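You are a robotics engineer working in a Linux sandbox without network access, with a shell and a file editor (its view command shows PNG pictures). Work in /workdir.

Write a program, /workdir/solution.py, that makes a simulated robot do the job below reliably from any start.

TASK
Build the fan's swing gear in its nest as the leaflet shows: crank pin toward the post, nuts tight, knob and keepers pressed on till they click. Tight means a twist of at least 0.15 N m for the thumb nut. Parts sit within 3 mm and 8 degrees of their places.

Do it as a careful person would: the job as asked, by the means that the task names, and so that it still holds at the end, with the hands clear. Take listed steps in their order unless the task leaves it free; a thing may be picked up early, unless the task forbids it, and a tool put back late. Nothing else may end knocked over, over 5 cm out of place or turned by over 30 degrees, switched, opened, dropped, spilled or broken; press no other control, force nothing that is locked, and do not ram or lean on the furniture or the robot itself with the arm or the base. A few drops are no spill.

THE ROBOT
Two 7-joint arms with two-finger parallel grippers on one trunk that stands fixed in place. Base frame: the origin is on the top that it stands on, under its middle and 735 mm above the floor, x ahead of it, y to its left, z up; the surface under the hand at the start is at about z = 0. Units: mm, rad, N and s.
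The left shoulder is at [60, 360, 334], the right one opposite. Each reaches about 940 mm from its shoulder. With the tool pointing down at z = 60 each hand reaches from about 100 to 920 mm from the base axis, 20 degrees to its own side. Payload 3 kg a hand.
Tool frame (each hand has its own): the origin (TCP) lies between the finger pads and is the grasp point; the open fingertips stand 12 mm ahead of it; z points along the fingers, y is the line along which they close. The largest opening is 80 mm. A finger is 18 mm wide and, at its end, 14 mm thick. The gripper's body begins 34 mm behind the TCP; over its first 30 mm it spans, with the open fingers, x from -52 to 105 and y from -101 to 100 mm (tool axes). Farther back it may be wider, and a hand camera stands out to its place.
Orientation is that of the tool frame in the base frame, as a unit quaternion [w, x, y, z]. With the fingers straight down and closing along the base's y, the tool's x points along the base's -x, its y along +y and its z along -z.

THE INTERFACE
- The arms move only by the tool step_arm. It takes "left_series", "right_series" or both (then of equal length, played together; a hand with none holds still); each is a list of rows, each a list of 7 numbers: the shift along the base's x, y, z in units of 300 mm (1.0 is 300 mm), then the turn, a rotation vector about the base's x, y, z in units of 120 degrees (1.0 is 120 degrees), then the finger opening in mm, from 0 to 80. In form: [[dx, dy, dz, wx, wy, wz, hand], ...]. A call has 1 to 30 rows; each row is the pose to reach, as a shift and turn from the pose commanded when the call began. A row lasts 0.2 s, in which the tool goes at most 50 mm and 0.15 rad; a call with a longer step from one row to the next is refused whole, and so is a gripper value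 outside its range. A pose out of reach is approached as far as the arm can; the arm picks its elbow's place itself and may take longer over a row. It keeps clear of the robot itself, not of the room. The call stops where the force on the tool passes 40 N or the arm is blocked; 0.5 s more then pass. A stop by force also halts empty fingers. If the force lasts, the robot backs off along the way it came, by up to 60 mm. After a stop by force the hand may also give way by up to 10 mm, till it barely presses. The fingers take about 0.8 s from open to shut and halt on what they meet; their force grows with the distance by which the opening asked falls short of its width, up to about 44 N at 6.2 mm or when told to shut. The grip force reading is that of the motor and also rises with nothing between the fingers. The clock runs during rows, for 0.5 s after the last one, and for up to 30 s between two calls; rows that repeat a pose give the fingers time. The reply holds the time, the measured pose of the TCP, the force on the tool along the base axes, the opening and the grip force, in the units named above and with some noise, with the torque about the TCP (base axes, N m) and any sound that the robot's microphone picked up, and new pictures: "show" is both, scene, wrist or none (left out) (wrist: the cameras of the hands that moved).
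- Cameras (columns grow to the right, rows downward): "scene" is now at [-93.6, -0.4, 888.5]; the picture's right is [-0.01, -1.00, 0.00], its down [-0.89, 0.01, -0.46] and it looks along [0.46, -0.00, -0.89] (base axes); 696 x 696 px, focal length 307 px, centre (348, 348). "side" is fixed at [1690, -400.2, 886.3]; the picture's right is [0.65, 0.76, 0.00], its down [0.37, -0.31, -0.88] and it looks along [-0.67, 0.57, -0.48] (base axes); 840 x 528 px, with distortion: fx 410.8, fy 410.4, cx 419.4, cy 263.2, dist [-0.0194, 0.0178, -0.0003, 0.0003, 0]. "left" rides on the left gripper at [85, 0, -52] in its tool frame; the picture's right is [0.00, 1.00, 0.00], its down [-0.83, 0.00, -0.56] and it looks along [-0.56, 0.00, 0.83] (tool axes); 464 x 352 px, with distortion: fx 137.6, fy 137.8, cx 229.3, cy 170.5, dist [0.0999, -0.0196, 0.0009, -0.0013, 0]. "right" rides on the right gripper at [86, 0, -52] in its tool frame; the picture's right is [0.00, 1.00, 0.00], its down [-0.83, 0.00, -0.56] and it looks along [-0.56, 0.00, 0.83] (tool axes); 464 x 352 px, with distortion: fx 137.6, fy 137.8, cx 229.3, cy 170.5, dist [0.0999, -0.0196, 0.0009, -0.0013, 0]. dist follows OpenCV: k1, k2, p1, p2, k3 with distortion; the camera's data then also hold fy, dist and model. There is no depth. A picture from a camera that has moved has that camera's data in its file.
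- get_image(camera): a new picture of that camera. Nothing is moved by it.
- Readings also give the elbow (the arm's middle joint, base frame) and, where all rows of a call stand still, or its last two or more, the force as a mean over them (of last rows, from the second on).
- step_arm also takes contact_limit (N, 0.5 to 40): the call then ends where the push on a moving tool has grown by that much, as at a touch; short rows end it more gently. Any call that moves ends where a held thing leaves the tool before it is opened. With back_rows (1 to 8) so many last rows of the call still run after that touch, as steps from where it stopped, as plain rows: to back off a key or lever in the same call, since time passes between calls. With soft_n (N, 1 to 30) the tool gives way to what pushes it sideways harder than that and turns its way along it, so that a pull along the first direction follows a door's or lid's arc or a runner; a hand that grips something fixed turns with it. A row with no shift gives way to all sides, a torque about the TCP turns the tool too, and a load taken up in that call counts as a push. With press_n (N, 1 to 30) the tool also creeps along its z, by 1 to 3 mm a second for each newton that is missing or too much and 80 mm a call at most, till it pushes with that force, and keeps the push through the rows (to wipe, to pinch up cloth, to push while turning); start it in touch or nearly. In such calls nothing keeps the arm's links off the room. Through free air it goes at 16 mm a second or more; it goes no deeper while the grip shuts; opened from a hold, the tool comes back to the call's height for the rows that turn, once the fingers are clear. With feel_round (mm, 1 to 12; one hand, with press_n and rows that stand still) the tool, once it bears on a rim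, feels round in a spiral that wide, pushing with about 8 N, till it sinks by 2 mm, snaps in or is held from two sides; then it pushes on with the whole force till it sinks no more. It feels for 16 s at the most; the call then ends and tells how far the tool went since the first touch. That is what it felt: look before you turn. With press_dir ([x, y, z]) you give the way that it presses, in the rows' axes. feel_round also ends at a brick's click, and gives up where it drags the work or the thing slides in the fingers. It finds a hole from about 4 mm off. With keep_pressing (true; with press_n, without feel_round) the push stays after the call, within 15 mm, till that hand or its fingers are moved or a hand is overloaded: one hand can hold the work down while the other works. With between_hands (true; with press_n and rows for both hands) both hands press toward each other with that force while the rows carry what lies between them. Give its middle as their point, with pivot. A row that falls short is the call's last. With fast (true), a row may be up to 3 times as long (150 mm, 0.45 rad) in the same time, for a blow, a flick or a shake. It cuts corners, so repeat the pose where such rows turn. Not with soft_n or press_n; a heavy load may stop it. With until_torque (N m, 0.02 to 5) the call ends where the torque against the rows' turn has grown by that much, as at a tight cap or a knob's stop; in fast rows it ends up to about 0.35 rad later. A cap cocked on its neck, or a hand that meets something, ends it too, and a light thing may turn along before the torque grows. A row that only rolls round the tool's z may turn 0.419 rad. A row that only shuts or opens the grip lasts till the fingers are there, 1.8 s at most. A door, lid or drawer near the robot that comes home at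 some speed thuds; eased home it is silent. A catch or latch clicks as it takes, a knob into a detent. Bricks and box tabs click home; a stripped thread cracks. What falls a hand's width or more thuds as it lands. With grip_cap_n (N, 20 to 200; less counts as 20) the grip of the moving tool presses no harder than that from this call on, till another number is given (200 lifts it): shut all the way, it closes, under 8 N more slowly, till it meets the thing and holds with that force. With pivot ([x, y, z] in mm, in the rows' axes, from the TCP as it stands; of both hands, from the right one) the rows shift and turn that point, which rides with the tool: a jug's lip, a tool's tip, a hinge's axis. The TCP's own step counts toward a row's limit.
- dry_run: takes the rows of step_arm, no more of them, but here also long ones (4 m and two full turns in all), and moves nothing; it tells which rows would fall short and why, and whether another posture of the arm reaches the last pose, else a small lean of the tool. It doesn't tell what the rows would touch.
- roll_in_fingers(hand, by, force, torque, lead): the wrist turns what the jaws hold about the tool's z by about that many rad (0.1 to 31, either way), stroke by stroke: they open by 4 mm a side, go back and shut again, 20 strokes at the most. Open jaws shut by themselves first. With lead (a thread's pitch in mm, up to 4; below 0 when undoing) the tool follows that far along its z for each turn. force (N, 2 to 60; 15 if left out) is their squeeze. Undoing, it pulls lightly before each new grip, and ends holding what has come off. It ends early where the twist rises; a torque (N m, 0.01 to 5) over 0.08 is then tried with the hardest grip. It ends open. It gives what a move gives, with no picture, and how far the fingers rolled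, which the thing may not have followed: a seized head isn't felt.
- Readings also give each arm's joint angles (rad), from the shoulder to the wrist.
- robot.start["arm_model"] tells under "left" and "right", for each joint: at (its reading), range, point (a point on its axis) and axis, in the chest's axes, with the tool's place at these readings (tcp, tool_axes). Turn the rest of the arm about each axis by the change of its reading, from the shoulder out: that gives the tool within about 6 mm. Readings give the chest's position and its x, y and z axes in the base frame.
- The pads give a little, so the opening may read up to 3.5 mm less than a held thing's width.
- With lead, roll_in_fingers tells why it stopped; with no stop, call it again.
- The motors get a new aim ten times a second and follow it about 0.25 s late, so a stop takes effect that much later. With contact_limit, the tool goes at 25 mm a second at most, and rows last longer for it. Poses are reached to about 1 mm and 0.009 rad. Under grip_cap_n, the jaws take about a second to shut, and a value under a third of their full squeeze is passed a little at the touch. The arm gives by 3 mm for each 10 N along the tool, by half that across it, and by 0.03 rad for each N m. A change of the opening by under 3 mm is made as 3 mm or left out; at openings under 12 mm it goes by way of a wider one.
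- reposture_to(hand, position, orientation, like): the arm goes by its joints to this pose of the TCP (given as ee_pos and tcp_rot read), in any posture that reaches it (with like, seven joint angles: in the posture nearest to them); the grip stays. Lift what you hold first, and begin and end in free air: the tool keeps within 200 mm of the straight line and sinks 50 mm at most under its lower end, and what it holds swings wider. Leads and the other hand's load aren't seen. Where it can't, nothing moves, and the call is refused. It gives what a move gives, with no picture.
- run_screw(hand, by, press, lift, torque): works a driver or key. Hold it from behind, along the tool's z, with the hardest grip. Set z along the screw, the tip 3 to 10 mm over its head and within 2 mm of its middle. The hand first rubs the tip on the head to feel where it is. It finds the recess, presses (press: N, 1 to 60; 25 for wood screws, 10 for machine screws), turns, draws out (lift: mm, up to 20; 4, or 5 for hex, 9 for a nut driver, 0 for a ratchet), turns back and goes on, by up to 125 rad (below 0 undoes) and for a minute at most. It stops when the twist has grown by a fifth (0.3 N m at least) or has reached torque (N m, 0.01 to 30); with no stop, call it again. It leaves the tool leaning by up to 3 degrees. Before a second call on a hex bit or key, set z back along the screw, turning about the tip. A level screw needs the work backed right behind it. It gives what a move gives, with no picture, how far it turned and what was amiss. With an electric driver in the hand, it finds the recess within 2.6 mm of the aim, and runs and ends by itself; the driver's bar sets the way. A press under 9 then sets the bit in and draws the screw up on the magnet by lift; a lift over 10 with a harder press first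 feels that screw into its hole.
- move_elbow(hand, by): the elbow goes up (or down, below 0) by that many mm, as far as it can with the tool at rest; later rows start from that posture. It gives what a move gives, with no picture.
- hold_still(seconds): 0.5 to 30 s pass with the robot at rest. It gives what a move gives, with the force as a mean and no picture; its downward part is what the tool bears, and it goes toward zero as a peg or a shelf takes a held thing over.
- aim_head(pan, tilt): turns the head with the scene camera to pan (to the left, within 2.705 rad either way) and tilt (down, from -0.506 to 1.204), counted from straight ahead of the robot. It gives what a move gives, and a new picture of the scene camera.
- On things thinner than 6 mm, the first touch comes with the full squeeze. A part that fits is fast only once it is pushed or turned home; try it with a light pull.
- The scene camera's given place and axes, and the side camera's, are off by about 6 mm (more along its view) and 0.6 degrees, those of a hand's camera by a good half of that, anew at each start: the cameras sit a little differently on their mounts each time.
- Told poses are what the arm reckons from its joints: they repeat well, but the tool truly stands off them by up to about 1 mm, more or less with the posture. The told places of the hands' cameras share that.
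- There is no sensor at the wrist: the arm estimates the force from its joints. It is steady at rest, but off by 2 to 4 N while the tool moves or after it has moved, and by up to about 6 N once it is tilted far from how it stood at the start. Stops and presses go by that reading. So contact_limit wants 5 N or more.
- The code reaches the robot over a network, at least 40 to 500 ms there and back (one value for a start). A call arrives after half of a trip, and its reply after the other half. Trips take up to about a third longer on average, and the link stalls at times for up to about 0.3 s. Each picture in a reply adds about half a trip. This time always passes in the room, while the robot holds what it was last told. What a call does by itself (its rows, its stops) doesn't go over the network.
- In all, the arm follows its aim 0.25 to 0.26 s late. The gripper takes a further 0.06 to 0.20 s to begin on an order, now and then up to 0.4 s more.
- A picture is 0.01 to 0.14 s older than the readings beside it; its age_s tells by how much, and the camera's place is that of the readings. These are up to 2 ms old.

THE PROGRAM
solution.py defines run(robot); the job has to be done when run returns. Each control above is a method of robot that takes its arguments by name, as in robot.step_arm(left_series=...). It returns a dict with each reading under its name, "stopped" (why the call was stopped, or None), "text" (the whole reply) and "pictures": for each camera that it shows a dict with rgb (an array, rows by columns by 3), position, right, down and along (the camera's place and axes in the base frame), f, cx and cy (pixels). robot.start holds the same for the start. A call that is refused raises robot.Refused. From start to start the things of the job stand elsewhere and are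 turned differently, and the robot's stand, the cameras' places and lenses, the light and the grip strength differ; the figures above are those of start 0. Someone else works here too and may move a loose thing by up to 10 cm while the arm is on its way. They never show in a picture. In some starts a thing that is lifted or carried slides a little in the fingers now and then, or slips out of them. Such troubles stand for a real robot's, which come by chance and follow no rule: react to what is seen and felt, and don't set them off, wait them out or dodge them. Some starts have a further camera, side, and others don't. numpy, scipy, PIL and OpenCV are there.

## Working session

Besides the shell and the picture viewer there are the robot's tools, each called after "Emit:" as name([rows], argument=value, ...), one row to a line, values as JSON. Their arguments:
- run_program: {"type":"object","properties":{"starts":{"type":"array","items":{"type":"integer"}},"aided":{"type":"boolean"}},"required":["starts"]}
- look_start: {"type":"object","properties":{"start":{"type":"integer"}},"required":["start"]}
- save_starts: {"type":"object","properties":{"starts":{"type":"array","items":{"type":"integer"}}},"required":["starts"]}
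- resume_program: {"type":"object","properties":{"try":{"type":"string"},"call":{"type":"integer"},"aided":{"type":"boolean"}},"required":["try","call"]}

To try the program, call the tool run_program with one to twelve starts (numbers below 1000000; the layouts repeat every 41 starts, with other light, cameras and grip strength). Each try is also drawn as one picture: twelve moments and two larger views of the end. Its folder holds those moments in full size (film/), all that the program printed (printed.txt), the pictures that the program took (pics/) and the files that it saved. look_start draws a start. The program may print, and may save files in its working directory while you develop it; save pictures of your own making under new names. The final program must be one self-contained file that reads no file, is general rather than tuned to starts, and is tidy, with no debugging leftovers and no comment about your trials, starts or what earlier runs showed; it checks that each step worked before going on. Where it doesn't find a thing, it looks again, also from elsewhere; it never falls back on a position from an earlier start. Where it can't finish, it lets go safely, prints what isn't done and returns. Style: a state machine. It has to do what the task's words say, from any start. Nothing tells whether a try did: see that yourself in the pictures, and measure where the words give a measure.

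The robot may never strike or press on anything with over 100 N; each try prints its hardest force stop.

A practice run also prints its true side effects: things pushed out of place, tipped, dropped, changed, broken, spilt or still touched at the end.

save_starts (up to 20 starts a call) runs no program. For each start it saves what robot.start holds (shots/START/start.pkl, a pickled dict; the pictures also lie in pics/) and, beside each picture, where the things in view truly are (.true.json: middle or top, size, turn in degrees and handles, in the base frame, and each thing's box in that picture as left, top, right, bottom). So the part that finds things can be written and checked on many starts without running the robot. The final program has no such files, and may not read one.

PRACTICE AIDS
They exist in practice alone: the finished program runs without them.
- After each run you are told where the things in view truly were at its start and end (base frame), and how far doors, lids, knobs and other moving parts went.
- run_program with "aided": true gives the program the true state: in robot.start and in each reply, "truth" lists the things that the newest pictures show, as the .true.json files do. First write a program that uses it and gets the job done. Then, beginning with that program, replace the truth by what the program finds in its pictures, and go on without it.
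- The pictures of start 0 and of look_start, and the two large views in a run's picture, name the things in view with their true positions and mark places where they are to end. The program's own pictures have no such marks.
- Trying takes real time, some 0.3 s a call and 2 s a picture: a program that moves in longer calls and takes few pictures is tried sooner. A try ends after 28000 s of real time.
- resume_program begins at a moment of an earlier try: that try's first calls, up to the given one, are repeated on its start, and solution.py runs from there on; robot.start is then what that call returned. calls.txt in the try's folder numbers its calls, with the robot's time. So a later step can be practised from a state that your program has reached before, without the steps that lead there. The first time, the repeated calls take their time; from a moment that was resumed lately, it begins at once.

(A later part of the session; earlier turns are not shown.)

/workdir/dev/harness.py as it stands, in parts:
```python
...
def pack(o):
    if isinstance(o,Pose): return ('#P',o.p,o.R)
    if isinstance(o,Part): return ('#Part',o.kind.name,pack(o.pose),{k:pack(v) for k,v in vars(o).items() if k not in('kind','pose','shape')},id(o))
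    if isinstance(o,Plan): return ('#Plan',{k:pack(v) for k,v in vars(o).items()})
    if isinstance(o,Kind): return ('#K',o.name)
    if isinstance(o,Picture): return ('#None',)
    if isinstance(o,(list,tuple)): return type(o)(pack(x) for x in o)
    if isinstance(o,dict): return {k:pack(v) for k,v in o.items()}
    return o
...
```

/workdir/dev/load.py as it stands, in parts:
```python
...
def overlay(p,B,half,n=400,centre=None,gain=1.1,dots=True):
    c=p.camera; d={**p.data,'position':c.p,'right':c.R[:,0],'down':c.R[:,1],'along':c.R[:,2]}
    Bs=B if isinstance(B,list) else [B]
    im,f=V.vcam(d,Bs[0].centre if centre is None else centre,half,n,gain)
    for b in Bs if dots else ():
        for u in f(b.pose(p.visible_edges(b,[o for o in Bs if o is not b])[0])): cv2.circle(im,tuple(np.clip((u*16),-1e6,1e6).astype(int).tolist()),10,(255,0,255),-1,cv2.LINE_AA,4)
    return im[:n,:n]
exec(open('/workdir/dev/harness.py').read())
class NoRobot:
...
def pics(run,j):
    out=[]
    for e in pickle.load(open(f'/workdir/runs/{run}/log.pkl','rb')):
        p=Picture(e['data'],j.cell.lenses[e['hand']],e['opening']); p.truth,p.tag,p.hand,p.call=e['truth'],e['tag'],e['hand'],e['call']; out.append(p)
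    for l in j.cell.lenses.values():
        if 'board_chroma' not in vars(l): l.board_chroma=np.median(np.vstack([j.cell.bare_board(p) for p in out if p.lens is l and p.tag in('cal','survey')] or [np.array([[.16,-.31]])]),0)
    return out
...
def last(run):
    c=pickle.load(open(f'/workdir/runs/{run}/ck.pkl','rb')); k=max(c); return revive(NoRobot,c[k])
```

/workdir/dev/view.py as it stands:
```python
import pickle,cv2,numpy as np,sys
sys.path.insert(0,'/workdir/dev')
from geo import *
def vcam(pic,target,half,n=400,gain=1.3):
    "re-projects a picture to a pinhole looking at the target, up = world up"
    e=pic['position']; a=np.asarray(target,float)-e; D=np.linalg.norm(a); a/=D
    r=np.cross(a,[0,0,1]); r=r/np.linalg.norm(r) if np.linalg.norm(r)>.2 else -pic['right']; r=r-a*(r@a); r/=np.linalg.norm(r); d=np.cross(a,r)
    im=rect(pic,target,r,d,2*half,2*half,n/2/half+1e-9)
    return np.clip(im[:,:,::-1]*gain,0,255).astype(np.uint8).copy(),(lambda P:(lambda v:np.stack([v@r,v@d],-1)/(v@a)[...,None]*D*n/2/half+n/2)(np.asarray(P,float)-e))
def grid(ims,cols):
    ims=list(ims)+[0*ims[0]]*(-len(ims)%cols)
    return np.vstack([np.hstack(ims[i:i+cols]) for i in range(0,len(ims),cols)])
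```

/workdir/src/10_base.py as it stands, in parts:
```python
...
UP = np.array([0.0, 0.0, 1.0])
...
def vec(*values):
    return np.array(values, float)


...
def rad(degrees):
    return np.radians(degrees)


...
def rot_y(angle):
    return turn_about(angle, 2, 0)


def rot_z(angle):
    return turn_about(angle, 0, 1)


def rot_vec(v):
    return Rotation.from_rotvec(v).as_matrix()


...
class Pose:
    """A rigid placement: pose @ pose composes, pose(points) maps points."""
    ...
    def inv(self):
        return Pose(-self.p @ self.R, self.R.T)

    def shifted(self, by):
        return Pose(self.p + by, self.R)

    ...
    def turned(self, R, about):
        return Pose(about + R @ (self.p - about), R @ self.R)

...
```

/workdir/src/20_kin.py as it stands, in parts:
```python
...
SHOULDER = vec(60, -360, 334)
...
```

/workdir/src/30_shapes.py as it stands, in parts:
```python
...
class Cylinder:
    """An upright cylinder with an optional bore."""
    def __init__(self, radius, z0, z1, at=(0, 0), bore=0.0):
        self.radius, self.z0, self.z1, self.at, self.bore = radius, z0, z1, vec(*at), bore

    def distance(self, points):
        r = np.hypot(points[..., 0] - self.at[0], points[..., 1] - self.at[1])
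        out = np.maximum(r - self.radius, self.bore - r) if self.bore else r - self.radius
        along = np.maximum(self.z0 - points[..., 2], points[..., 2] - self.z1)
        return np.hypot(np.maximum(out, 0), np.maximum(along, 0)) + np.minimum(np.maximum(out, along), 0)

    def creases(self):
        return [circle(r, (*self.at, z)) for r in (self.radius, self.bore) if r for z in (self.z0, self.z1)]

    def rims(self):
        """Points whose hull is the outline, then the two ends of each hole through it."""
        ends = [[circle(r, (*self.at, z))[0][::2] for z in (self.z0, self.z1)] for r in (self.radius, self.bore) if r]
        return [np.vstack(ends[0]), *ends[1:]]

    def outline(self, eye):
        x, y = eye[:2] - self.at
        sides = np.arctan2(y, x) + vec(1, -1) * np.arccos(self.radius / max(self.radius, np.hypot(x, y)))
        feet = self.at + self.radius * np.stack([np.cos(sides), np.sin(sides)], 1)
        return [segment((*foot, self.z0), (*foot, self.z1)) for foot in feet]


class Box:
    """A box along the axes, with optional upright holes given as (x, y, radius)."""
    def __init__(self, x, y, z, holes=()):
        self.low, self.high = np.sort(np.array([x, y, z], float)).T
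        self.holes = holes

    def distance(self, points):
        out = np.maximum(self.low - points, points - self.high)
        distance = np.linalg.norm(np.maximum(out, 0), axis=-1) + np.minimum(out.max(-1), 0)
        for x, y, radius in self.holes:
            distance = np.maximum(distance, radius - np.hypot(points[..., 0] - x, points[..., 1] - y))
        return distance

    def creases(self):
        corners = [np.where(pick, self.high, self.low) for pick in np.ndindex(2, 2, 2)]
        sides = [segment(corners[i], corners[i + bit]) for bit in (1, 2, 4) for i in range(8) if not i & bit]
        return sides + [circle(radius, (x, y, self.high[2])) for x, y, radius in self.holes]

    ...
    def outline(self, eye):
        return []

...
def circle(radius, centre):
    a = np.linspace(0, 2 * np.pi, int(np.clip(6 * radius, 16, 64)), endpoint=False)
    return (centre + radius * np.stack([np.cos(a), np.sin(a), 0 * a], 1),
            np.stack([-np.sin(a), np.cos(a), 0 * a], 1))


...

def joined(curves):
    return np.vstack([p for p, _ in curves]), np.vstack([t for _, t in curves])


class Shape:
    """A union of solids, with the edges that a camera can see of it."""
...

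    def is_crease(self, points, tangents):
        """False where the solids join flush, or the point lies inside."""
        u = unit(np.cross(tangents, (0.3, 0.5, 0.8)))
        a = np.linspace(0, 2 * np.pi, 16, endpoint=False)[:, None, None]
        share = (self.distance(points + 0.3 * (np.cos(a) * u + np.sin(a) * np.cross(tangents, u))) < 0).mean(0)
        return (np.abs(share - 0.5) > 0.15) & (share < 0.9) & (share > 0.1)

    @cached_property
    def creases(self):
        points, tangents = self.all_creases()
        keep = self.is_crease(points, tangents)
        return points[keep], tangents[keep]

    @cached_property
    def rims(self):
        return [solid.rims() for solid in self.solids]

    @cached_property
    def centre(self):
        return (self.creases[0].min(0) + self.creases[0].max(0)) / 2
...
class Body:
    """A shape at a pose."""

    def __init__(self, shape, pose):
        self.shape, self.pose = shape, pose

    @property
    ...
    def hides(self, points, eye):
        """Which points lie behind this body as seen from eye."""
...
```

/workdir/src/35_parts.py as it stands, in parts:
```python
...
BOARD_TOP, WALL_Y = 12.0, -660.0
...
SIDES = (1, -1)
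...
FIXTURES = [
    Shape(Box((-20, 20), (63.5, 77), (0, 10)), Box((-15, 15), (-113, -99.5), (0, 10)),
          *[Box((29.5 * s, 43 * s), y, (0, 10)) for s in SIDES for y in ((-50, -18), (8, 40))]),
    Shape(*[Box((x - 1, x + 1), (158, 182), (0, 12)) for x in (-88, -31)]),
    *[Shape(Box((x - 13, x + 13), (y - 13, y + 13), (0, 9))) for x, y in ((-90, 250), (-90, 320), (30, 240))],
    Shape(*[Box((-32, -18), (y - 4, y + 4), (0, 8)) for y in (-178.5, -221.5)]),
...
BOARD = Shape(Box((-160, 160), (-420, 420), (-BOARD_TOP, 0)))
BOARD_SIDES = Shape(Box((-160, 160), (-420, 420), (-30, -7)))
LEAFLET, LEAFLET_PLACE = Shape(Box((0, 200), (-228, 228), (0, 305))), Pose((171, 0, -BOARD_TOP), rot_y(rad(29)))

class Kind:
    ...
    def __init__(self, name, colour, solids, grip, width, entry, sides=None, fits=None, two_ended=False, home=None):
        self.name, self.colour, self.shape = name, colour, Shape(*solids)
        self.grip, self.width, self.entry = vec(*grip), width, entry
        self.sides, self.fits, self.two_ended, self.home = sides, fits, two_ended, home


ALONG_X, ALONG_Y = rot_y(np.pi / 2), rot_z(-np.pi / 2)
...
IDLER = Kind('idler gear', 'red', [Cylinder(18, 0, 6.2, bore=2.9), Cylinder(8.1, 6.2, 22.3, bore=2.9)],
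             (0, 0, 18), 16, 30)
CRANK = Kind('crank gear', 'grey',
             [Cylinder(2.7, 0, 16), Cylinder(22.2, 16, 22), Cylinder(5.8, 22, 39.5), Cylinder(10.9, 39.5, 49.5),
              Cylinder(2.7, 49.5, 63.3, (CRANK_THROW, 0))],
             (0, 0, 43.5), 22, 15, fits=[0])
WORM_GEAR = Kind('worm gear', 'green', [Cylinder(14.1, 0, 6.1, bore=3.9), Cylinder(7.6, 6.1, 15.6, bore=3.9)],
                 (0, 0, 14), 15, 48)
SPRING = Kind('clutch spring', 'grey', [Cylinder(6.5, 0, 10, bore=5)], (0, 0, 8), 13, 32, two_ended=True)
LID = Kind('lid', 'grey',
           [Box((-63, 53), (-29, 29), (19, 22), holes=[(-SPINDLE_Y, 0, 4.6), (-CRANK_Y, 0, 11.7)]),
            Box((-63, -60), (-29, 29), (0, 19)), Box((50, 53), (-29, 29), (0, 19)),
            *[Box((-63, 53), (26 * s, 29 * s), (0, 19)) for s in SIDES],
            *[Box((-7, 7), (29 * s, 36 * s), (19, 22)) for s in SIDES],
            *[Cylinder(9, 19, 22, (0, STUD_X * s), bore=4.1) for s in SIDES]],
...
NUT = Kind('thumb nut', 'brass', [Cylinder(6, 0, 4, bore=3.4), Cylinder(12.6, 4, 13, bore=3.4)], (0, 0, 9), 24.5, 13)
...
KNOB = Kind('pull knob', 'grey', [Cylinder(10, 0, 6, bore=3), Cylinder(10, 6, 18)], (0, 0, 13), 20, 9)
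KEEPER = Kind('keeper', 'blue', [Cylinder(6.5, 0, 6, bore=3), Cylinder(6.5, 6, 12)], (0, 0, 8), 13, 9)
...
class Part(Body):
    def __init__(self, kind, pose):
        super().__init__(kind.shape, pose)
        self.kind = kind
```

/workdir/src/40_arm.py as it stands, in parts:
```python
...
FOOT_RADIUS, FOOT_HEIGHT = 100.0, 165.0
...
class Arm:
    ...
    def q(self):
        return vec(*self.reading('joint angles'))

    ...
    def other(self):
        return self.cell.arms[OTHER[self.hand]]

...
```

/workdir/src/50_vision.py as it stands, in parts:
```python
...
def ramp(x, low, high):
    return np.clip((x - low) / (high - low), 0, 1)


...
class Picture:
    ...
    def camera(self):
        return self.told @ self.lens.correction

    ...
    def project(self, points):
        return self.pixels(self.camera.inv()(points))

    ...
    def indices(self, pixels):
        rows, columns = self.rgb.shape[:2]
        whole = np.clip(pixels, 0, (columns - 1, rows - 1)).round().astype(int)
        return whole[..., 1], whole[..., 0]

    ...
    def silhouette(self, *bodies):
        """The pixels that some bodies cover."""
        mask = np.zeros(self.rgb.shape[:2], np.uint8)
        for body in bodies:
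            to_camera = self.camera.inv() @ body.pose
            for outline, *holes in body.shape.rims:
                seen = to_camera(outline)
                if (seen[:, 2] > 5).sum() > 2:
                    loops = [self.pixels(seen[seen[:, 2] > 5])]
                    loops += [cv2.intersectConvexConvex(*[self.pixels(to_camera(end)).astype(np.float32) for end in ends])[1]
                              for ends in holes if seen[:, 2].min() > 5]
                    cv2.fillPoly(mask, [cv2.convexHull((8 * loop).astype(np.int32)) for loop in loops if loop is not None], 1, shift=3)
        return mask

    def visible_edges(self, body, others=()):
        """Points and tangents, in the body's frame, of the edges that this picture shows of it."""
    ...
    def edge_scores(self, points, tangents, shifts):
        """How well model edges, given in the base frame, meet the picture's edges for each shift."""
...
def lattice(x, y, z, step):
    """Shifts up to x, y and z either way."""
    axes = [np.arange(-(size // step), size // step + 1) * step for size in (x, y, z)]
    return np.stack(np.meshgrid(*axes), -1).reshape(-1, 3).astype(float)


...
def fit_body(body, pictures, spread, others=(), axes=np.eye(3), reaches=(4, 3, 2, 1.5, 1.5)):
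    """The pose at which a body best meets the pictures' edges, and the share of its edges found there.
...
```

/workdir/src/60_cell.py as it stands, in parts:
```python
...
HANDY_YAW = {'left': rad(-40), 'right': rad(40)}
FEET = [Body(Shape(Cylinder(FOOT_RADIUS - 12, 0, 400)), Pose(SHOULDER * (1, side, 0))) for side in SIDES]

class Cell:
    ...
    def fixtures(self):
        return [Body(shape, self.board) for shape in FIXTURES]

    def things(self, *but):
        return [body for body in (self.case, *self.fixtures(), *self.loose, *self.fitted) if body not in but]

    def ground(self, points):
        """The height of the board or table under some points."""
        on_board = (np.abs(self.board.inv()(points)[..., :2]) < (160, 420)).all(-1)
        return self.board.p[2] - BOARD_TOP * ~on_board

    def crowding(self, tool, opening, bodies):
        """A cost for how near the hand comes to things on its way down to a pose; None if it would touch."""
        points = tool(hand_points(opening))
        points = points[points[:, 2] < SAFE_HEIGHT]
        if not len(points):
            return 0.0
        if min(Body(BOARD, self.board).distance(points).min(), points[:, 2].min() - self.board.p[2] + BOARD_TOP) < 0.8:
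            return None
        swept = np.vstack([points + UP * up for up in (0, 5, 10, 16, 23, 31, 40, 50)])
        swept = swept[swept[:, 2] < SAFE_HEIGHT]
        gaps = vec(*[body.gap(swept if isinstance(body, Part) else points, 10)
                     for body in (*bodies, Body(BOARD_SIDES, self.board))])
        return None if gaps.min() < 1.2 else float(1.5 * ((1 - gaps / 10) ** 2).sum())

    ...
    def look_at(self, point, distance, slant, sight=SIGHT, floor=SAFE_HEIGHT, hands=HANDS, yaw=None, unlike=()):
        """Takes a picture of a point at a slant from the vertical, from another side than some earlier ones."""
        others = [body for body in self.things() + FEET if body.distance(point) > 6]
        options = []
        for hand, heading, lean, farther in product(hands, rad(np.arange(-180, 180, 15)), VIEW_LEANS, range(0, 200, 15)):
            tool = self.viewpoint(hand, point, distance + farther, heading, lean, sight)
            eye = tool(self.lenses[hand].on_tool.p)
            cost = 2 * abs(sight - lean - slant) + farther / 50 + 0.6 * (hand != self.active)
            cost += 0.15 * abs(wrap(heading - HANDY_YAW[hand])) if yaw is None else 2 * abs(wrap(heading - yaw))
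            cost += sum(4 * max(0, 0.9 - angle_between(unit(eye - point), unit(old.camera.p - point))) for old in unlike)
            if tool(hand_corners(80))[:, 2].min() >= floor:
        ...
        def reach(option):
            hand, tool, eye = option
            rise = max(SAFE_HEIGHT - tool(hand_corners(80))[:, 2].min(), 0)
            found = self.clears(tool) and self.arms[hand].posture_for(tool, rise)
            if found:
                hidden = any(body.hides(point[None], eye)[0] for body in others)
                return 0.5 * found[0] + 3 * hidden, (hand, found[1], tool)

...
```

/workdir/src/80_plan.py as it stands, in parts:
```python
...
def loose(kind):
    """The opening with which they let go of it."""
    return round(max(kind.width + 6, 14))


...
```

View /tmp/s.png

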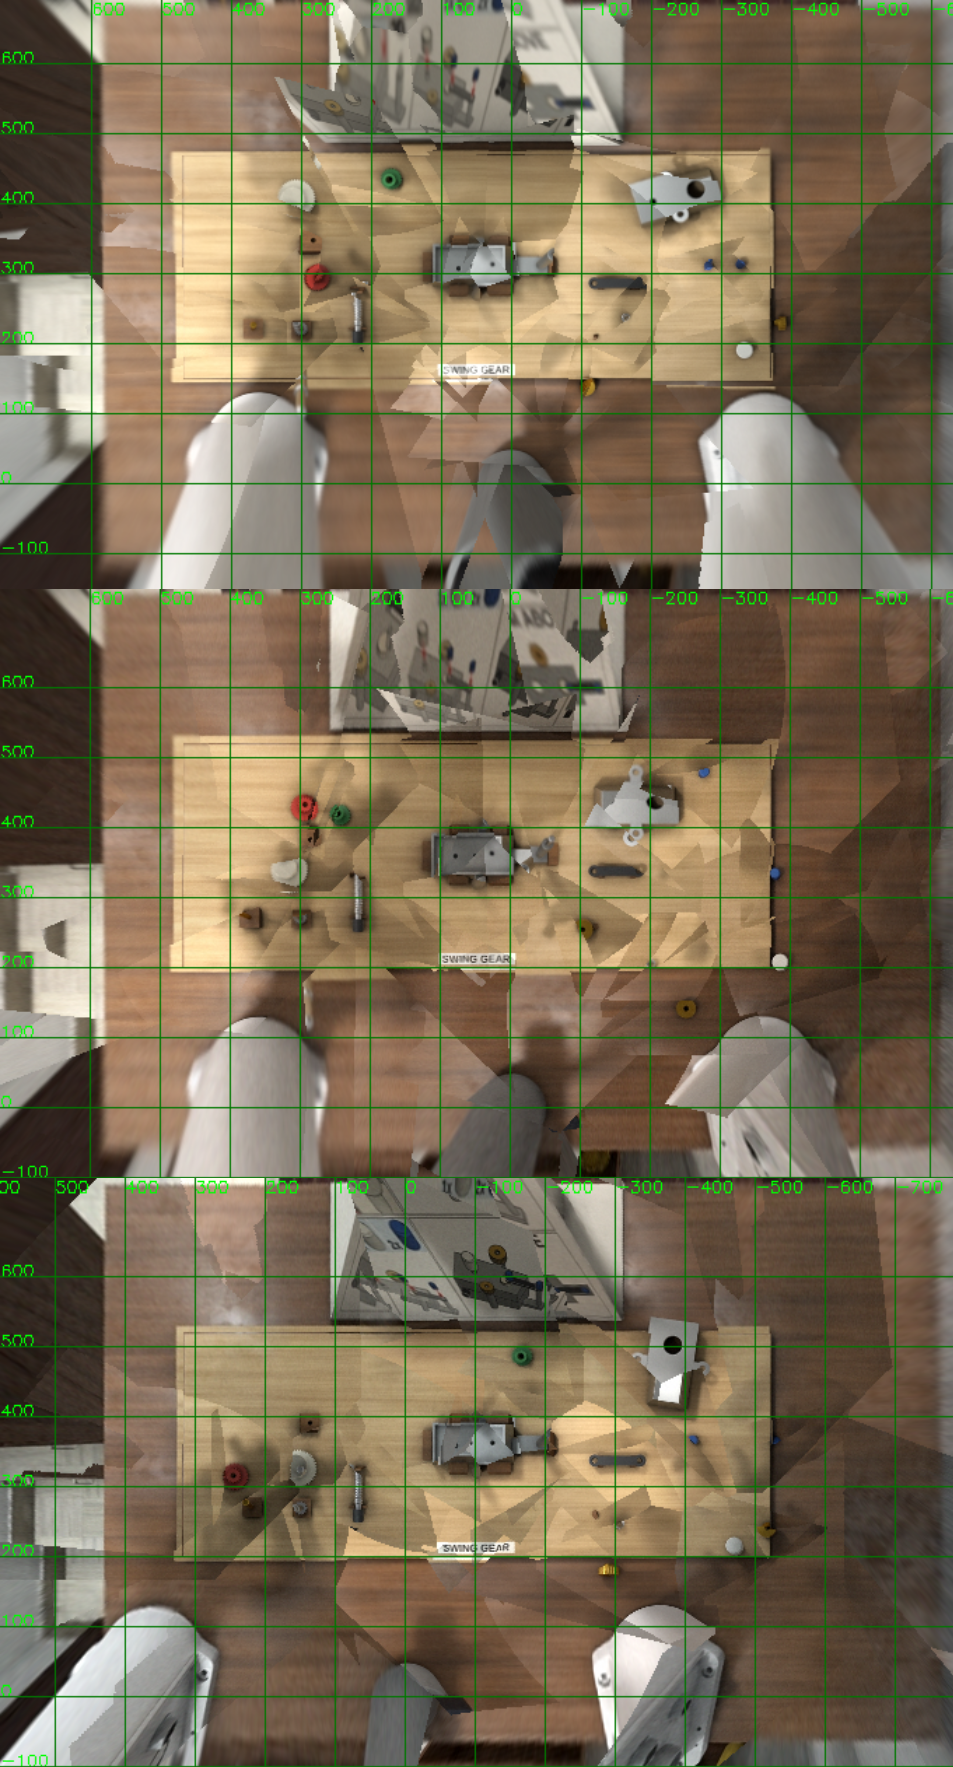

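```bash
cd /workdir && python3 - <<'E'
s=open('src/35_parts.py').read()
s=s.replace("LEAFLET, LEAFLET_PLACE","LABEL = Shape(Box((-159, -137), (-57, 57), (-1, 0)))\nTABLE = Box((-410, 300), (WALL_Y + 8, 515), (-100, 200))\nLEAFLET, LEAFLET_PLACE")
open('src/35_parts.py','w').write(s)
s=open('src/60_cell.py').read()
s=s.replace("FEET = [Body(Shape(Cylinder(FOOT_RADIUS - 12, 0, 400)), Pose(SHOULDER * (1, side, 0))) for side in SIDES]",
"""FOOT = Shape(Cylinder(74, 0, 400), Box((-150, 30), (-103, 103), (0, 18)), Box((-130, 0), (-85, 85), (0, 100)))
TRUNK = [Body(FOOT, Pose(SHOULDER * (1, side, 0))) for side in SIDES]
TRUNK.append(Body(Shape(Cylinder(53, 0, 70), Box((-150, 70), (-32, 32), (70, 500))), Pose()))""")
s=s.replace("others = [body for body in self.things() + FEET if body.distance(point) > 6]","others = [body for body in self.things() + self.scenery() if body.distance(point) > 6] + [Body(BOARD, self.board)]")
s=s.replace("hidden = any(body.hides(point[None], eye)[0] for body in others)","hidden = any(body.hides(point[None] - 3 * UP, eye)[0] for body in others)")
s=s.replace('''    def things(self''','''    def scenery(self):
        return TRUNK + [Body(LEAFLET, self.board @ LEAFLET_PLACE), Body(LABEL, self.board)]

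    def things(self''')
open('src/60_cell.py','w').write(s)
s=open('src/35_parts.py').read()
s=s.replace('''        self.sides, self.fits, self.two_ended, self.home = sides, fits, two_ended, home
''','''        self.sides, self.fits, self.two_ended, self.home = sides, fits, two_ended, home
        self.girth = np.sort(np.ptp(self.shape.creases[0], axis=0))[1]
''')
open('src/35_parts.py','w').write(s)
E
cat > src/70_find.py <<'E'


# ---------------------------------------------------------------- finding a part and how it lies

def disc(radius):
    return cv2.getStructuringElement(cv2.MORPH_ELLIPSE, (2 * int(radius) + 1,) * 2)


def spread_directions(step):
    """Rotations that point z all over the sphere, about a step apart."""
    return [rot_z(heading) @ rot_y(tilt) for tilt in np.linspace(0, np.pi, round(np.pi / step) + 1)
            for heading in np.linspace(0, 2 * np.pi, max(round(2 * np.pi * np.sin(tilt) / step), 1), endpoint=False)]


class Search:
    """The search for one kind of part among all that is known to stand on the table."""

    MARGIN = 120

    def __init__(self, cell, kind):
        self.cell, self.kind = cell, kind
        self.known = cell.things() + cell.scenery()

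    @lru_cache(32)
    def tint(self, picture):
        """The picture in the part's colour; NaN where something known could look the same."""
        alike = [body for body in self.known if body.colour == self.kind.colour]
        unsure = cv2.dilate(picture.silhouette(*alike), disc(2)) | ~picture.usable
        return np.where(unsure, np.nan, picture.tint(self.kind.colour))

    # -- where

    def patches(self, picture, points, cell_size):
        """For a level grid of points, how much of a patch of the part's colour and size lies there."""
        pixels = picture.project(points)
        tint = self.tint(picture)[picture.indices(pixels)]
        tint[TABLE.distance(self.cell.board.inv()(points)) > 0] = np.nan
        filled = np.nan_to_num(tint, nan=1.0)
        patches = cv2.morphologyEx(filled, cv2.MORPH_TOPHAT, disc((0.8 * self.kind.girth + 4) / cell_size))
        return cv2.GaussianBlur(patches * np.isfinite(tint), (0, 0), 0.3 * self.kind.girth / cell_size)

    def level_grid(self, middle, size, cell_size):
        grid = lattice(size, size, 0, cell_size)
        return (middle + grid).reshape(round(len(grid) ** 0.5), -1, 3)

    def sightings(self, picture):
        """Places where a picture may show the part, each with a score."""
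        eye = picture.camera.p
        points = self.level_grid(eye * (1, 1, 0) + UP * (self.cell.board.p[2] + 5), 280, 2)
        score = self.patches(picture, points, 2) * ramp(np.linalg.norm(points - eye, axis=-1), 520, 200)
        peaks = (score == ndimage.maximum_filter(score, int(self.kind.shape.radius) + 5)) & (score > 0.12)
        return list(zip(score[peaks], points[peaks]))

    def meeting_point(self, pictures, near):
        """The point near a guess at which all pictures show a patch like the part, and its score."""
        found, size = [], 30 + self.kind.shape.radius
        for height in self.cell.ground(near) + np.arange(5, 75, 7):
            points = self.level_grid(near * (1, 1, 0) + UP * height, size + self.kind.girth, size / 30)
            score = np.min([self.patches(picture, points, size / 30) for picture in pictures], 0)
            score *= ramp(np.linalg.norm((points - near)[..., :2], axis=-1), size + 10, 0) ** 0.5 * (1 - height / 200)
            found.append((score.max(), points.reshape(-1, 3)[score.argmax()]))
            if len(pictures) == 1:
                break
        return max(found, key=lambda pair: pair[0])

    # -- how it lies

    @lru_cache(32)
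    def padded_tint(self, picture):
        return np.pad(np.nan_to_num(self.tint(picture), nan=0.4), self.MARGIN, constant_values=0.4)

    def contrasts(self, picture, part, shifts):
        """For each shift, how much more of the part's colour lies inside its outline than just outside."""
        inside = picture.silhouette(part)
        if not inside.any():
            return np.zeros(len(shifts))
        x, y, w, h = cv2.boundingRect(inside)
        inside = np.pad(inside[y:y + h, x:x + w], 5)
        ring = cv2.dilate(inside, disc(3 + (w + h > 70))) - inside
        moves = picture.project(part.centre + shifts) - picture.project(part.centre)
        reach = int(min(np.abs(moves).max() + 2, self.MARGIN - 5))
        x, y = x + self.MARGIN - 5 - reach, y + self.MARGIN - 5 - reach
        window = self.padded_tint(picture)[y:y + h + 10 + 2 * reach, x:x + w + 10 + 2 * reach]
        scores = cv2.matchTemplate(window, np.float32(inside / inside.sum() - ring / ring.sum()), cv2.TM_CCORR)
        return ndimage.map_coordinates(scores, (moves + reach).T[::-1], order=1)

    def shifted_best(self, pictures, pose, shifts):
        part = Part(self.kind, pose)
        scores = np.mean([self.contrasts(picture, part, shifts) for picture in pictures], 0)
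        sunk = self.cell.ground(part.centre + shifts) - part.points[:, 2].min() - shifts[:, 2]
        scores -= 0.03 * np.maximum(sunk - 2 - BOARD_TOP * self.cell.by_the_edge(part), 0)
        return scores.max(), pose.shifted(shifts[scores.argmax()])

    def climb(self, pictures, pose, turns):
        """Turns and shifts the part for as long as its outline fits better."""
        radius = self.kind.shape.radius
        best = self.shifted_best(pictures, pose, lattice(6, 6, 6, 1) * (radius + 25) / 50)
        for turn in turns:
            for _ in range(3):
                score, pose = best
                for axis, side in product(pose.R.T[:2 + (self.kind.fits is not None)], SIDES):
                    tried = best[1].turned(rot_vec(axis * side * turn), best[1](self.kind.shape.centre))
                    best = max(best, self.shifted_best(pictures, tried, lattice(3, 3, 3, 1) * (radius + 25) / 60),
                               key=lambda pair: pair[0])
                if best[0] < score + 0.004:
                    break
        return best

    def rough_poses(self, pictures, point):
        """Poses whose outline fits: the best upright one, and the best few that lie otherwise."""
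        kind, shape = self.kind, self.kind.shape
        rolls = rad(np.arange(0, 360, 20)) if kind.sides else [0.0]
        shifts = lattice(6, 6, 4, 1) * (shape.radius + 12) / 10
        found = [self.shifted_best(pictures, Pose(point - R @ shape.centre, R), shifts)
                 for R in (tilt @ rot_z(roll) for tilt in spread_directions(rad(45 if kind.sides else 22.5)) for roll in rolls)]
        upright = max(found[:len(rolls)], key=lambda pair: pair[0])[1]
        starts = []
        for _, pose in sorted(found, key=lambda pair: -pair[0]):
            if len(starts) < 4 and all(abs(pose.axis @ other.axis) < 0.88 for other in starts):
                starts.append(pose)
        poses = [self.climb(pictures, upright, [])[1]] + [self.climb(pictures, pose, rad([12, 6, 3]))[1] for pose in starts]
        flips = [np.eye(3), rot_y(np.pi)] + [rot_z(np.pi), rot_z(np.pi) @ rot_y(np.pi)] * bool(kind.sides)
        return [pose @ Pose().turned(flip, shape.centre) for pose in poses for flip in flips]

    def edge_evidence(self, pictures, pose, shifts):
        part, scores = Part(self.kind, pose), 0.0
        for picture in pictures:
            points, tangents = picture.visible_edges(part, self.known)
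            scores = scores + picture.edge_scores(pose(points), tangents @ pose.R.T, shifts)
        return scores / len(pictures) / len(self.kind.shape.creases[0])

    def polished(self, pictures, pose, tilt=0.08):
        """Fits the edges from a rough pose. Returns a score that compares poses, the pose and its support."""
        shifts = lattice(3, 3, 3, 1) * (self.kind.shape.radius + 40) / 70
        pose = pose.shifted(shifts[self.edge_evidence(pictures, pose, shifts).argmax()])
        spread = (1.5, 1.5, 1.5, tilt, tilt, 0.08 * (self.kind.fits is not None))
        pose, support = fit_body(Part(self.kind, pose), pictures, spread, self.known, pose.R)
        nowhere = np.zeros((1, 3))
        return self.shifted_best(pictures, pose, nowhere)[0], self.edge_evidence(pictures, pose, nowhere)[0], support, pose
E
python3 - <<'E'
s=open('/workdir/src/30_shapes.py').read()
s=s.replace('''    def __init__(self, shape, pose):
        self.shape, self.pose = shape, pose
''','''    def __init__(self, shape, pose, colour='grey'):
        self.shape, self.pose, self.colour = shape, pose, colour
''')
open('/workdir/src/30_shapes.py','w').write(s)
s=open('/workdir/src/35_parts.py').read()
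s=s.replace("super().__init__(kind.shape, pose)","super().__init__(kind.shape, pose, kind.colour)")
open('/workdir/src/35_parts.py','w').write(s)
s=open('/workdir/src/60_cell.py').read()
s=s.replace("[Body(shape, self.board) for shape in FIXTURES]","[Body(shape, self.board, 'wood') for shape in FIXTURES]")
s=s.replace('''    def crowding(self''','''    def by_the_edge(self, body):
        return np.ptp(self.ground(body.points)) > 0

    def crowding(self''')
open('/workdir/src/60_cell.py','w').write(s)
s=open('/workdir/dev/harness.py').read()
s=s.replace("if k not in('kind','pose','shape')","if k not in('kind','pose','shape','colour')")
open('/workdir/dev/harness.py','w').write(s)
E
cat > /tmp/a.py <<'E'
exec(open('/workdir/dev/load.py').read())
for s in (0,1,3,4,5,9,12,13,15):
    run=f'020_start{s}'; j=last(run); c=j.cell; P=pics(run,j); S=[p for p in P if p.tag in('survey','cal')]
    allp=list(c.loose); c.loose=[p for p in allp if p.kind.home is not None]; t=time.time()
    for kind in (IDLER,WORM_GEAR,KEEPER,NUT,LID,CRANK,KNOB,SPRING):
        se=Search(c,kind); f=sorted([x for p in S for x in se.sightings(p)],key=lambda x:-x[0]); T=[p for p in allp if p.kind is kind]
        out=[]; seen=[]
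        for sc,pt in f:
            if any(np.linalg.norm(pt-q)<30+kind.shape.radius for q in seen): continue
            seen.append(pt); n=min(allp,key=lambda p:np.linalg.norm((p.centre-pt)[:2])); d=np.linalg.norm((n.centre-pt)[:2])
            out.append(f'{sc:.2f}:'+(f'OK{d:.0f}' if n.kind is kind and d<60 else (n.kind.name[:6] if d<50 else str(c.board.inv()(pt)[:2].round()))))
        print(s,kind.name.ljust(14),' '.join(out[:5])); c.loose+=T
    print(time.time()-t)
E
time python3 /tmp/a.py
```

```text
0 idler gear     0.76:OK0
0 worm gear      0.76:OK1
0 keeper         0.85:OK2 0.80:OK3 0.28:[ 253. -146.] 0.24:[ 218. -187.] 0.16:[245.  11.]
0 thumb nut      0.78:OK2 0.69:OK7 0.20:[243. -55.] 0.13:[ 192. -147.] 0.13:clutch
0 lid            0.74:OK11 0.25:crank  0.15:[-64. 523.] 0.14:thumb  0.13:[ 17. 395.]
0 crank gear     0.70:OK7 0.37:thumb  0.30:pull k 0.26:[-221. -136.] 0.24:[-50. 509.]
0 pull knob      0.82:OK1 0.71:thumb  0.43:[-221. -130.] 0.35:[-271.  -64.] 0.35:keeper
0 clutch spring  0.79:thumb  0.47:worm g 0.45:keeper 0.39:[-225. -132.] 0.35:OK4
3.4368391036987305
1 idler gear     0.73:OK2
1 worm gear      0.75:OK1
1 keeper         0.84:OK2 0.82:OK0 0.25:[ 256. -145.] 0.25:[244.  10.] 0.16:[244. -52.]
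1 thumb nut      0.82:OK3 0.59:OK9 0.20:[242. -56.] 0.14:[ 197. -145.]
1 lid            0.73:OK11 0.26:crank  0.21:[169. 343.] 0.14:[ 29. 461.]
1 crank gear     0.76:OK1 0.40:pull k 0.31:[163. 333.] 0.29:[ 31. 483.] 0.27:[ 177. -331.]
1 pull knob      0.87:OK1 0.40:[163. 329.] 0.33:[ 39. 423.] 0.28:worm g 0.23:keeper
1 clutch spring  0.42:[165. 337.] 0.39:worm g 0.34:[ 41. 423.] 0.33:OK5 0.32:keeper
6.054516315460205
3 idler gear     0.79:OK1
3 worm gear      0.79:OK0
3 keeper         0.80:OK1 0.26:[249.   8.] 0.25:[ 255. -144.] 0.15:[247. -49.]
3 thumb nut      0.76:OK0 0.67:OK6 0.15:[ 200. -146.] 0.13:[ 30. 225.]
3 lid            0.68:OK4 0.37:crank  0.15:[-218. -129.] 0.13:[-54. 512.] 0.12:[-221. -343.]
3 crank gear     0.78:OK12 0.35:pull k 0.34:[-218. -133.] 0.27:[-266.  -61.] 0.23:[-215. -355.]
3 pull knob      0.86:OK4 0.47:[-220. -129.] 0.46:clutch 0.35:worm g 0.33:[-272.  -65.]
3 clutch spring  0.59:OK1 0.49:worm g 0.40:worm g 0.36:[-214. -123.] 0.30:keeper
6.091286897659302
4 idler gear     0.71:OK3
4 worm gear      0.75:OK2
4 keeper         0.84:OK3 0.78:OK1 0.31:[250.   6.] 0.29:[ 240. -141.] 0.22:[248. -49.]
4 thumb nut      0.80:OK4 0.23:OK20 0.19:clutch 0.19:[ 200. -146.] 0.19:[ 30. 226.]
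4 lid            0.73:OK3 0.29:crank  0.22:thumb  0.18:[-55. 520.] 0.13:pull k
4 crank gear     0.66:OK23 0.44:thumb  0.40:pull k 0.39:thumb  0.33:[-51. 506.]
4 pull knob      0.88:OK5 0.75:thumb  0.67:thumb  0.44:worm g 0.40:clutch
4 clutch spring  0.84:thumb  0.76:thumb  0.60:worm g 0.54:OK4 0.40:keeper
2.91853928565979
5 idler gear     0.53:OK5
5 worm gear      0.75:OK1
5 keeper         0.81:OK1 0.78:OK4 0.25:[ 253. -124.] 0.22:[246.  -5.]
5 thumb nut      0.78:OK4 0.58:OK14 0.14:[ 201. -160.] 0.13:idler  0.12:clutch
5 lid            0.75:OK7 0.24:crank  0.15:pull k 0.14:thumb  0.13:[-60. 521.]
5 crank gear     0.57:OK10 0.41:pull k 0.37:thumb  0.25:[-46. 509.] 0.25:thumb 
5 pull knob      0.81:OK3 0.72:thumb  0.49:thumb  0.35:worm g 0.32:clutch
5 clutch spring  0.80:thumb  0.67:thumb  0.48:OK3 0.47:worm g 0.39:keeper
5.987293004989624
9 idler gear     0.65:OK2
9 worm gear      0.71:OK0
9 keeper         0.75:OK2 0.75:OK1 0.25:[ 259. -147.] 0.18:[247.   7.] 0.17:[ 250. -109.]
9 thumb nut      0.79:OK3 0.76:OK2
9 lid            0.73:OK9 0.34:crank  0.17:[ 28. 450.]
9 crank gear     0.76:OK13 0.43:pull k 0.30:[ 34. 474.] 0.22:[ 179. -319.] 0.21:[162. 338.]
9 pull knob      0.90:OK8 0.37:worm g 0.35:clutch 0.32:[-90. 399.] 0.29:keeper
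9 clutch spring  0.53:worm g 0.49:OK5 0.38:keeper 0.36:[-88. 403.] 0.35:keeper
6.11135458946228
12 idler gear     0.78:OK1
12 worm gear      0.80:OK1
12 keeper         0.85:OK2 0.73:OK3 0.25:[ 246. -127.] 0.21:[251.  25.] 0.13:[254. -33.]
12 thumb nut      0.82:OK3 0.77:OK3 0.20:[251. -43.] 0.15:[ 205. -132.]
12 lid            0.73:OK9 0.37:crank 
12 crank gear     0.72:OK11 0.41:pull k 0.25:[ 175. -329.] 0.20:[ 35. 478.] 0.14:thumb 
12 pull knob      0.88:OK5 0.37:thumb  0.32:keeper 0.31:clutch 0.27:worm g
12 clutch spring  0.52:thumb  0.47:OK9 0.44:keeper 0.42:worm g 0.30:thumb 
5.943461894989014
13 idler gear     0.75:OK1
13 worm gear      0.79:OK1
13 keeper         0.83:OK1 0.79:OK3 0.27:[245.  11.] 0.26:[ 256. -147.] 0.19:[245. -51.]
13 thumb nut      0.80:OK4 0.75:OK1 0.21:[243. -55.] 0.18:clutch 0.18:[ 197. -145.]
13 lid            0.68:OK12 0.32:crank  0.22:[168. 337.] 0.13:pull k
13 crank gear     0.78:OK11 0.37:pull k 0.23:worm g 0.23:[162. 335.] 0.20:clutch
13 pull knob      0.84:OK8 0.44:clutch 0.37:thumb  0.37:worm g 0.28:[-222. -128.]
13 clutch spring  0.55:OK3 0.51:thumb  0.50:worm g 0.36:keeper 0.33:[-224. -130.]
5.955994367599487
15 idler gear     0.78:OK1
15 worm gear      0.76:OK2
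15 keeper         0.85:OK9 0.79:OK2 0.29:[261.  37.] 0.27:[ 249. -110.] 0.19:[246. -51.]
15 thumb nut      0.82:OK1 0.57:OK2 0.38:[-408. -376.] 0.19:[241. -55.] 0.18:clutch
15 lid            0.72:OK8 0.29:[171. 345.] 0.24:crank 
15 crank gear     0.57:OK18 0.39:pull k 0.35:[165. 339.] 0.26:[ 176. -349.] 0.19:worm g
15 pull knob      0.88:OK7 0.46:[163. 329.] 0.33:worm g 0.29:clutch 0.29:keeper
15 clutch spring  0.45:worm g 0.44:[163. 337.] 0.42:OK2 0.40:keeper 0.29:[ 39. 421.]
2.91025972366333/workdir/src/50_vision.py:116: RuntimeWarning: overflow encountered in multiply
  cv2.fillPoly(mask, [cv2.convexHull((8 * loop).astype(np.int32)) for loop in loops if loop is not None], 1, shift=3)
/workdir/src/50_vision.py:116: RuntimeWarning: invalid value encountered in cast
  cv2.fillPoly(mask, [cv2.convexHull((8 * loop).astype(np.int32)) for loop in loops if loop is not None], 1, shift=3)

real	0m46.583s
user	0m46.133s
sys	0m0.567s
```

```bash
cd /workdir && python3 - <<'E'
s=open('src/30_shapes.py').read()
a=s.index('    def rims(self):\n        """Points whose'); b=s.index('    def outline(self, eye):\n        x, y')
s=s[:a]+'''    @cached_property
    def hull(self):
        return np.vstack([circle(self.radius, (*self.at, z))[0][::2] for z in (self.z0, self.z1)])

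'''+s[b:]
a=s.index('    def rims(self):\n        ends'); b=s.index('    def outline(self, eye):\n        return []')
s=s[:a]+'''    @cached_property
    def hull(self):
        return self.grid(40)

'''+s[b:]
s=s.replace('''    @cached_property
    def rims(self):
        return [solid.rims() for solid in self.solids]

''','')
s=s.replace("z1, vec(*at), bore\n","z1, vec(*at), bore\n        self.holes = [(*at, bore)] if bore else []\n")
s=s.replace("        self.holes = holes\n","        self.z0, self.z1, self.holes = self.low[2], self.high[2], holes\n")
s=s.replace('''def joined(curves):''','''def peepholes(solid, eye):
    """For each hole through a solid, the points round what an eye sees through it."""
    for x, y, radius in solid.holes:
        ends = np.array([circle(radius, (x, y, z))[0] for z in (solid.z0, solid.z1)])
        crossing = ends + (eye - ends) * (ends[::-1] - ends)[..., 2:] / ((eye - ends)[..., 2:] + 1e-6)
        through = np.linalg.norm(crossing[..., :2] - (x, y), axis=-1) < radius
        if through.sum() > 2:
            yield ends[through]


def joined(curves):''')
open('src/30_shapes.py','w').write(s)
s=open('src/50_vision.py').read()
a=s.index("            for outline, *holes in body.shape.rims"); b=s.index("        return mask\n\n    def visible")
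s=s[:a]+'''            for solid in body.shape.solids:
                loops = [to_camera(loop) for loop in (solid.hull, *peepholes(solid, to_camera.inv().p))]
                loops = [self.pixels(loop[loop[:, 2] > 2]) for loop in loops]
                cv2.fillPoly(mask, [cv2.convexHull(np.int32(8 * loop)) for loop in loops if len(loop)], 1, shift=3)
'''+s[b:]
open('src/50_vision.py','w').write(s)
s=open('src/70_find.py').read()
s=s.replace("if body.colour == self.kind.colour]","if body.colour in LOOKALIKES.get(self.kind.colour, (self.kind.colour, 'any'))]")
s=s.replace("def disc(","LOOKALIKES = {'grey': ('grey', 'green', 'blue', 'any')}\n\n\ndef disc(")
open('src/70_find.py','w').write(s)
s=open('src/60_cell.py').read()
s=s.replace("return TRUNK + [Body(LEAFLET, self.board @ LEAFLET_PLACE),","return TRUNK + [Body(LEAFLET, self.board @ LEAFLET_PLACE, 'any'),")
open('src/60_cell.py','w').write(s)
E
cat > /tmp/b.py <<'E'
exec(open('/workdir/dev/load.py').read())
rows=[]
for s in (0,1,4,5,9,12,15):
    run=f'020_start{s}'; j=last(run); c=j.cell; P=pics(run,j); S=[p for p in P if p.tag in('survey','cal')]
    T=[p for p in c.loose if p.kind is SPRING][0]; c.loose.remove(T)
    se=Search(c,SPRING); f=sorted([(*x,p) for p in S for x in se.sightings(p)],key=lambda x:-x[0]); row=[]; seen=[]
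    for sc,pt,p in f:
        if any(np.linalg.norm(pt-q)<30 for q in seen) or len(row)>=12: continue
        seen.append(pt); a=overlay(p,T,40,128,centre=pt,dots=False); q=copy.copy(p); q.data={**p.data,'rgb':np.nan_to_num(np.stack([se.tint(p)]*3,-1)*230,nan=0).astype(np.uint8)}; q.data['rgb'][np.isnan(se.tint(p))]=(0,0,120)
        cv2.putText(a,f'{sc:.2f}'+(' OK' if np.linalg.norm((pt-T.centre)[:2])<25 else ''),(2,14),0,.5,(0,255,0)); row+=[a,overlay(q,T,40,128,centre=pt,dots=False)]
    rows.append(V.grid(row,12))
cv2.imwrite('/tmp/s.png',np.vstack(rows))
E
python3 /tmp/b.py
```

```text
(no output)
```

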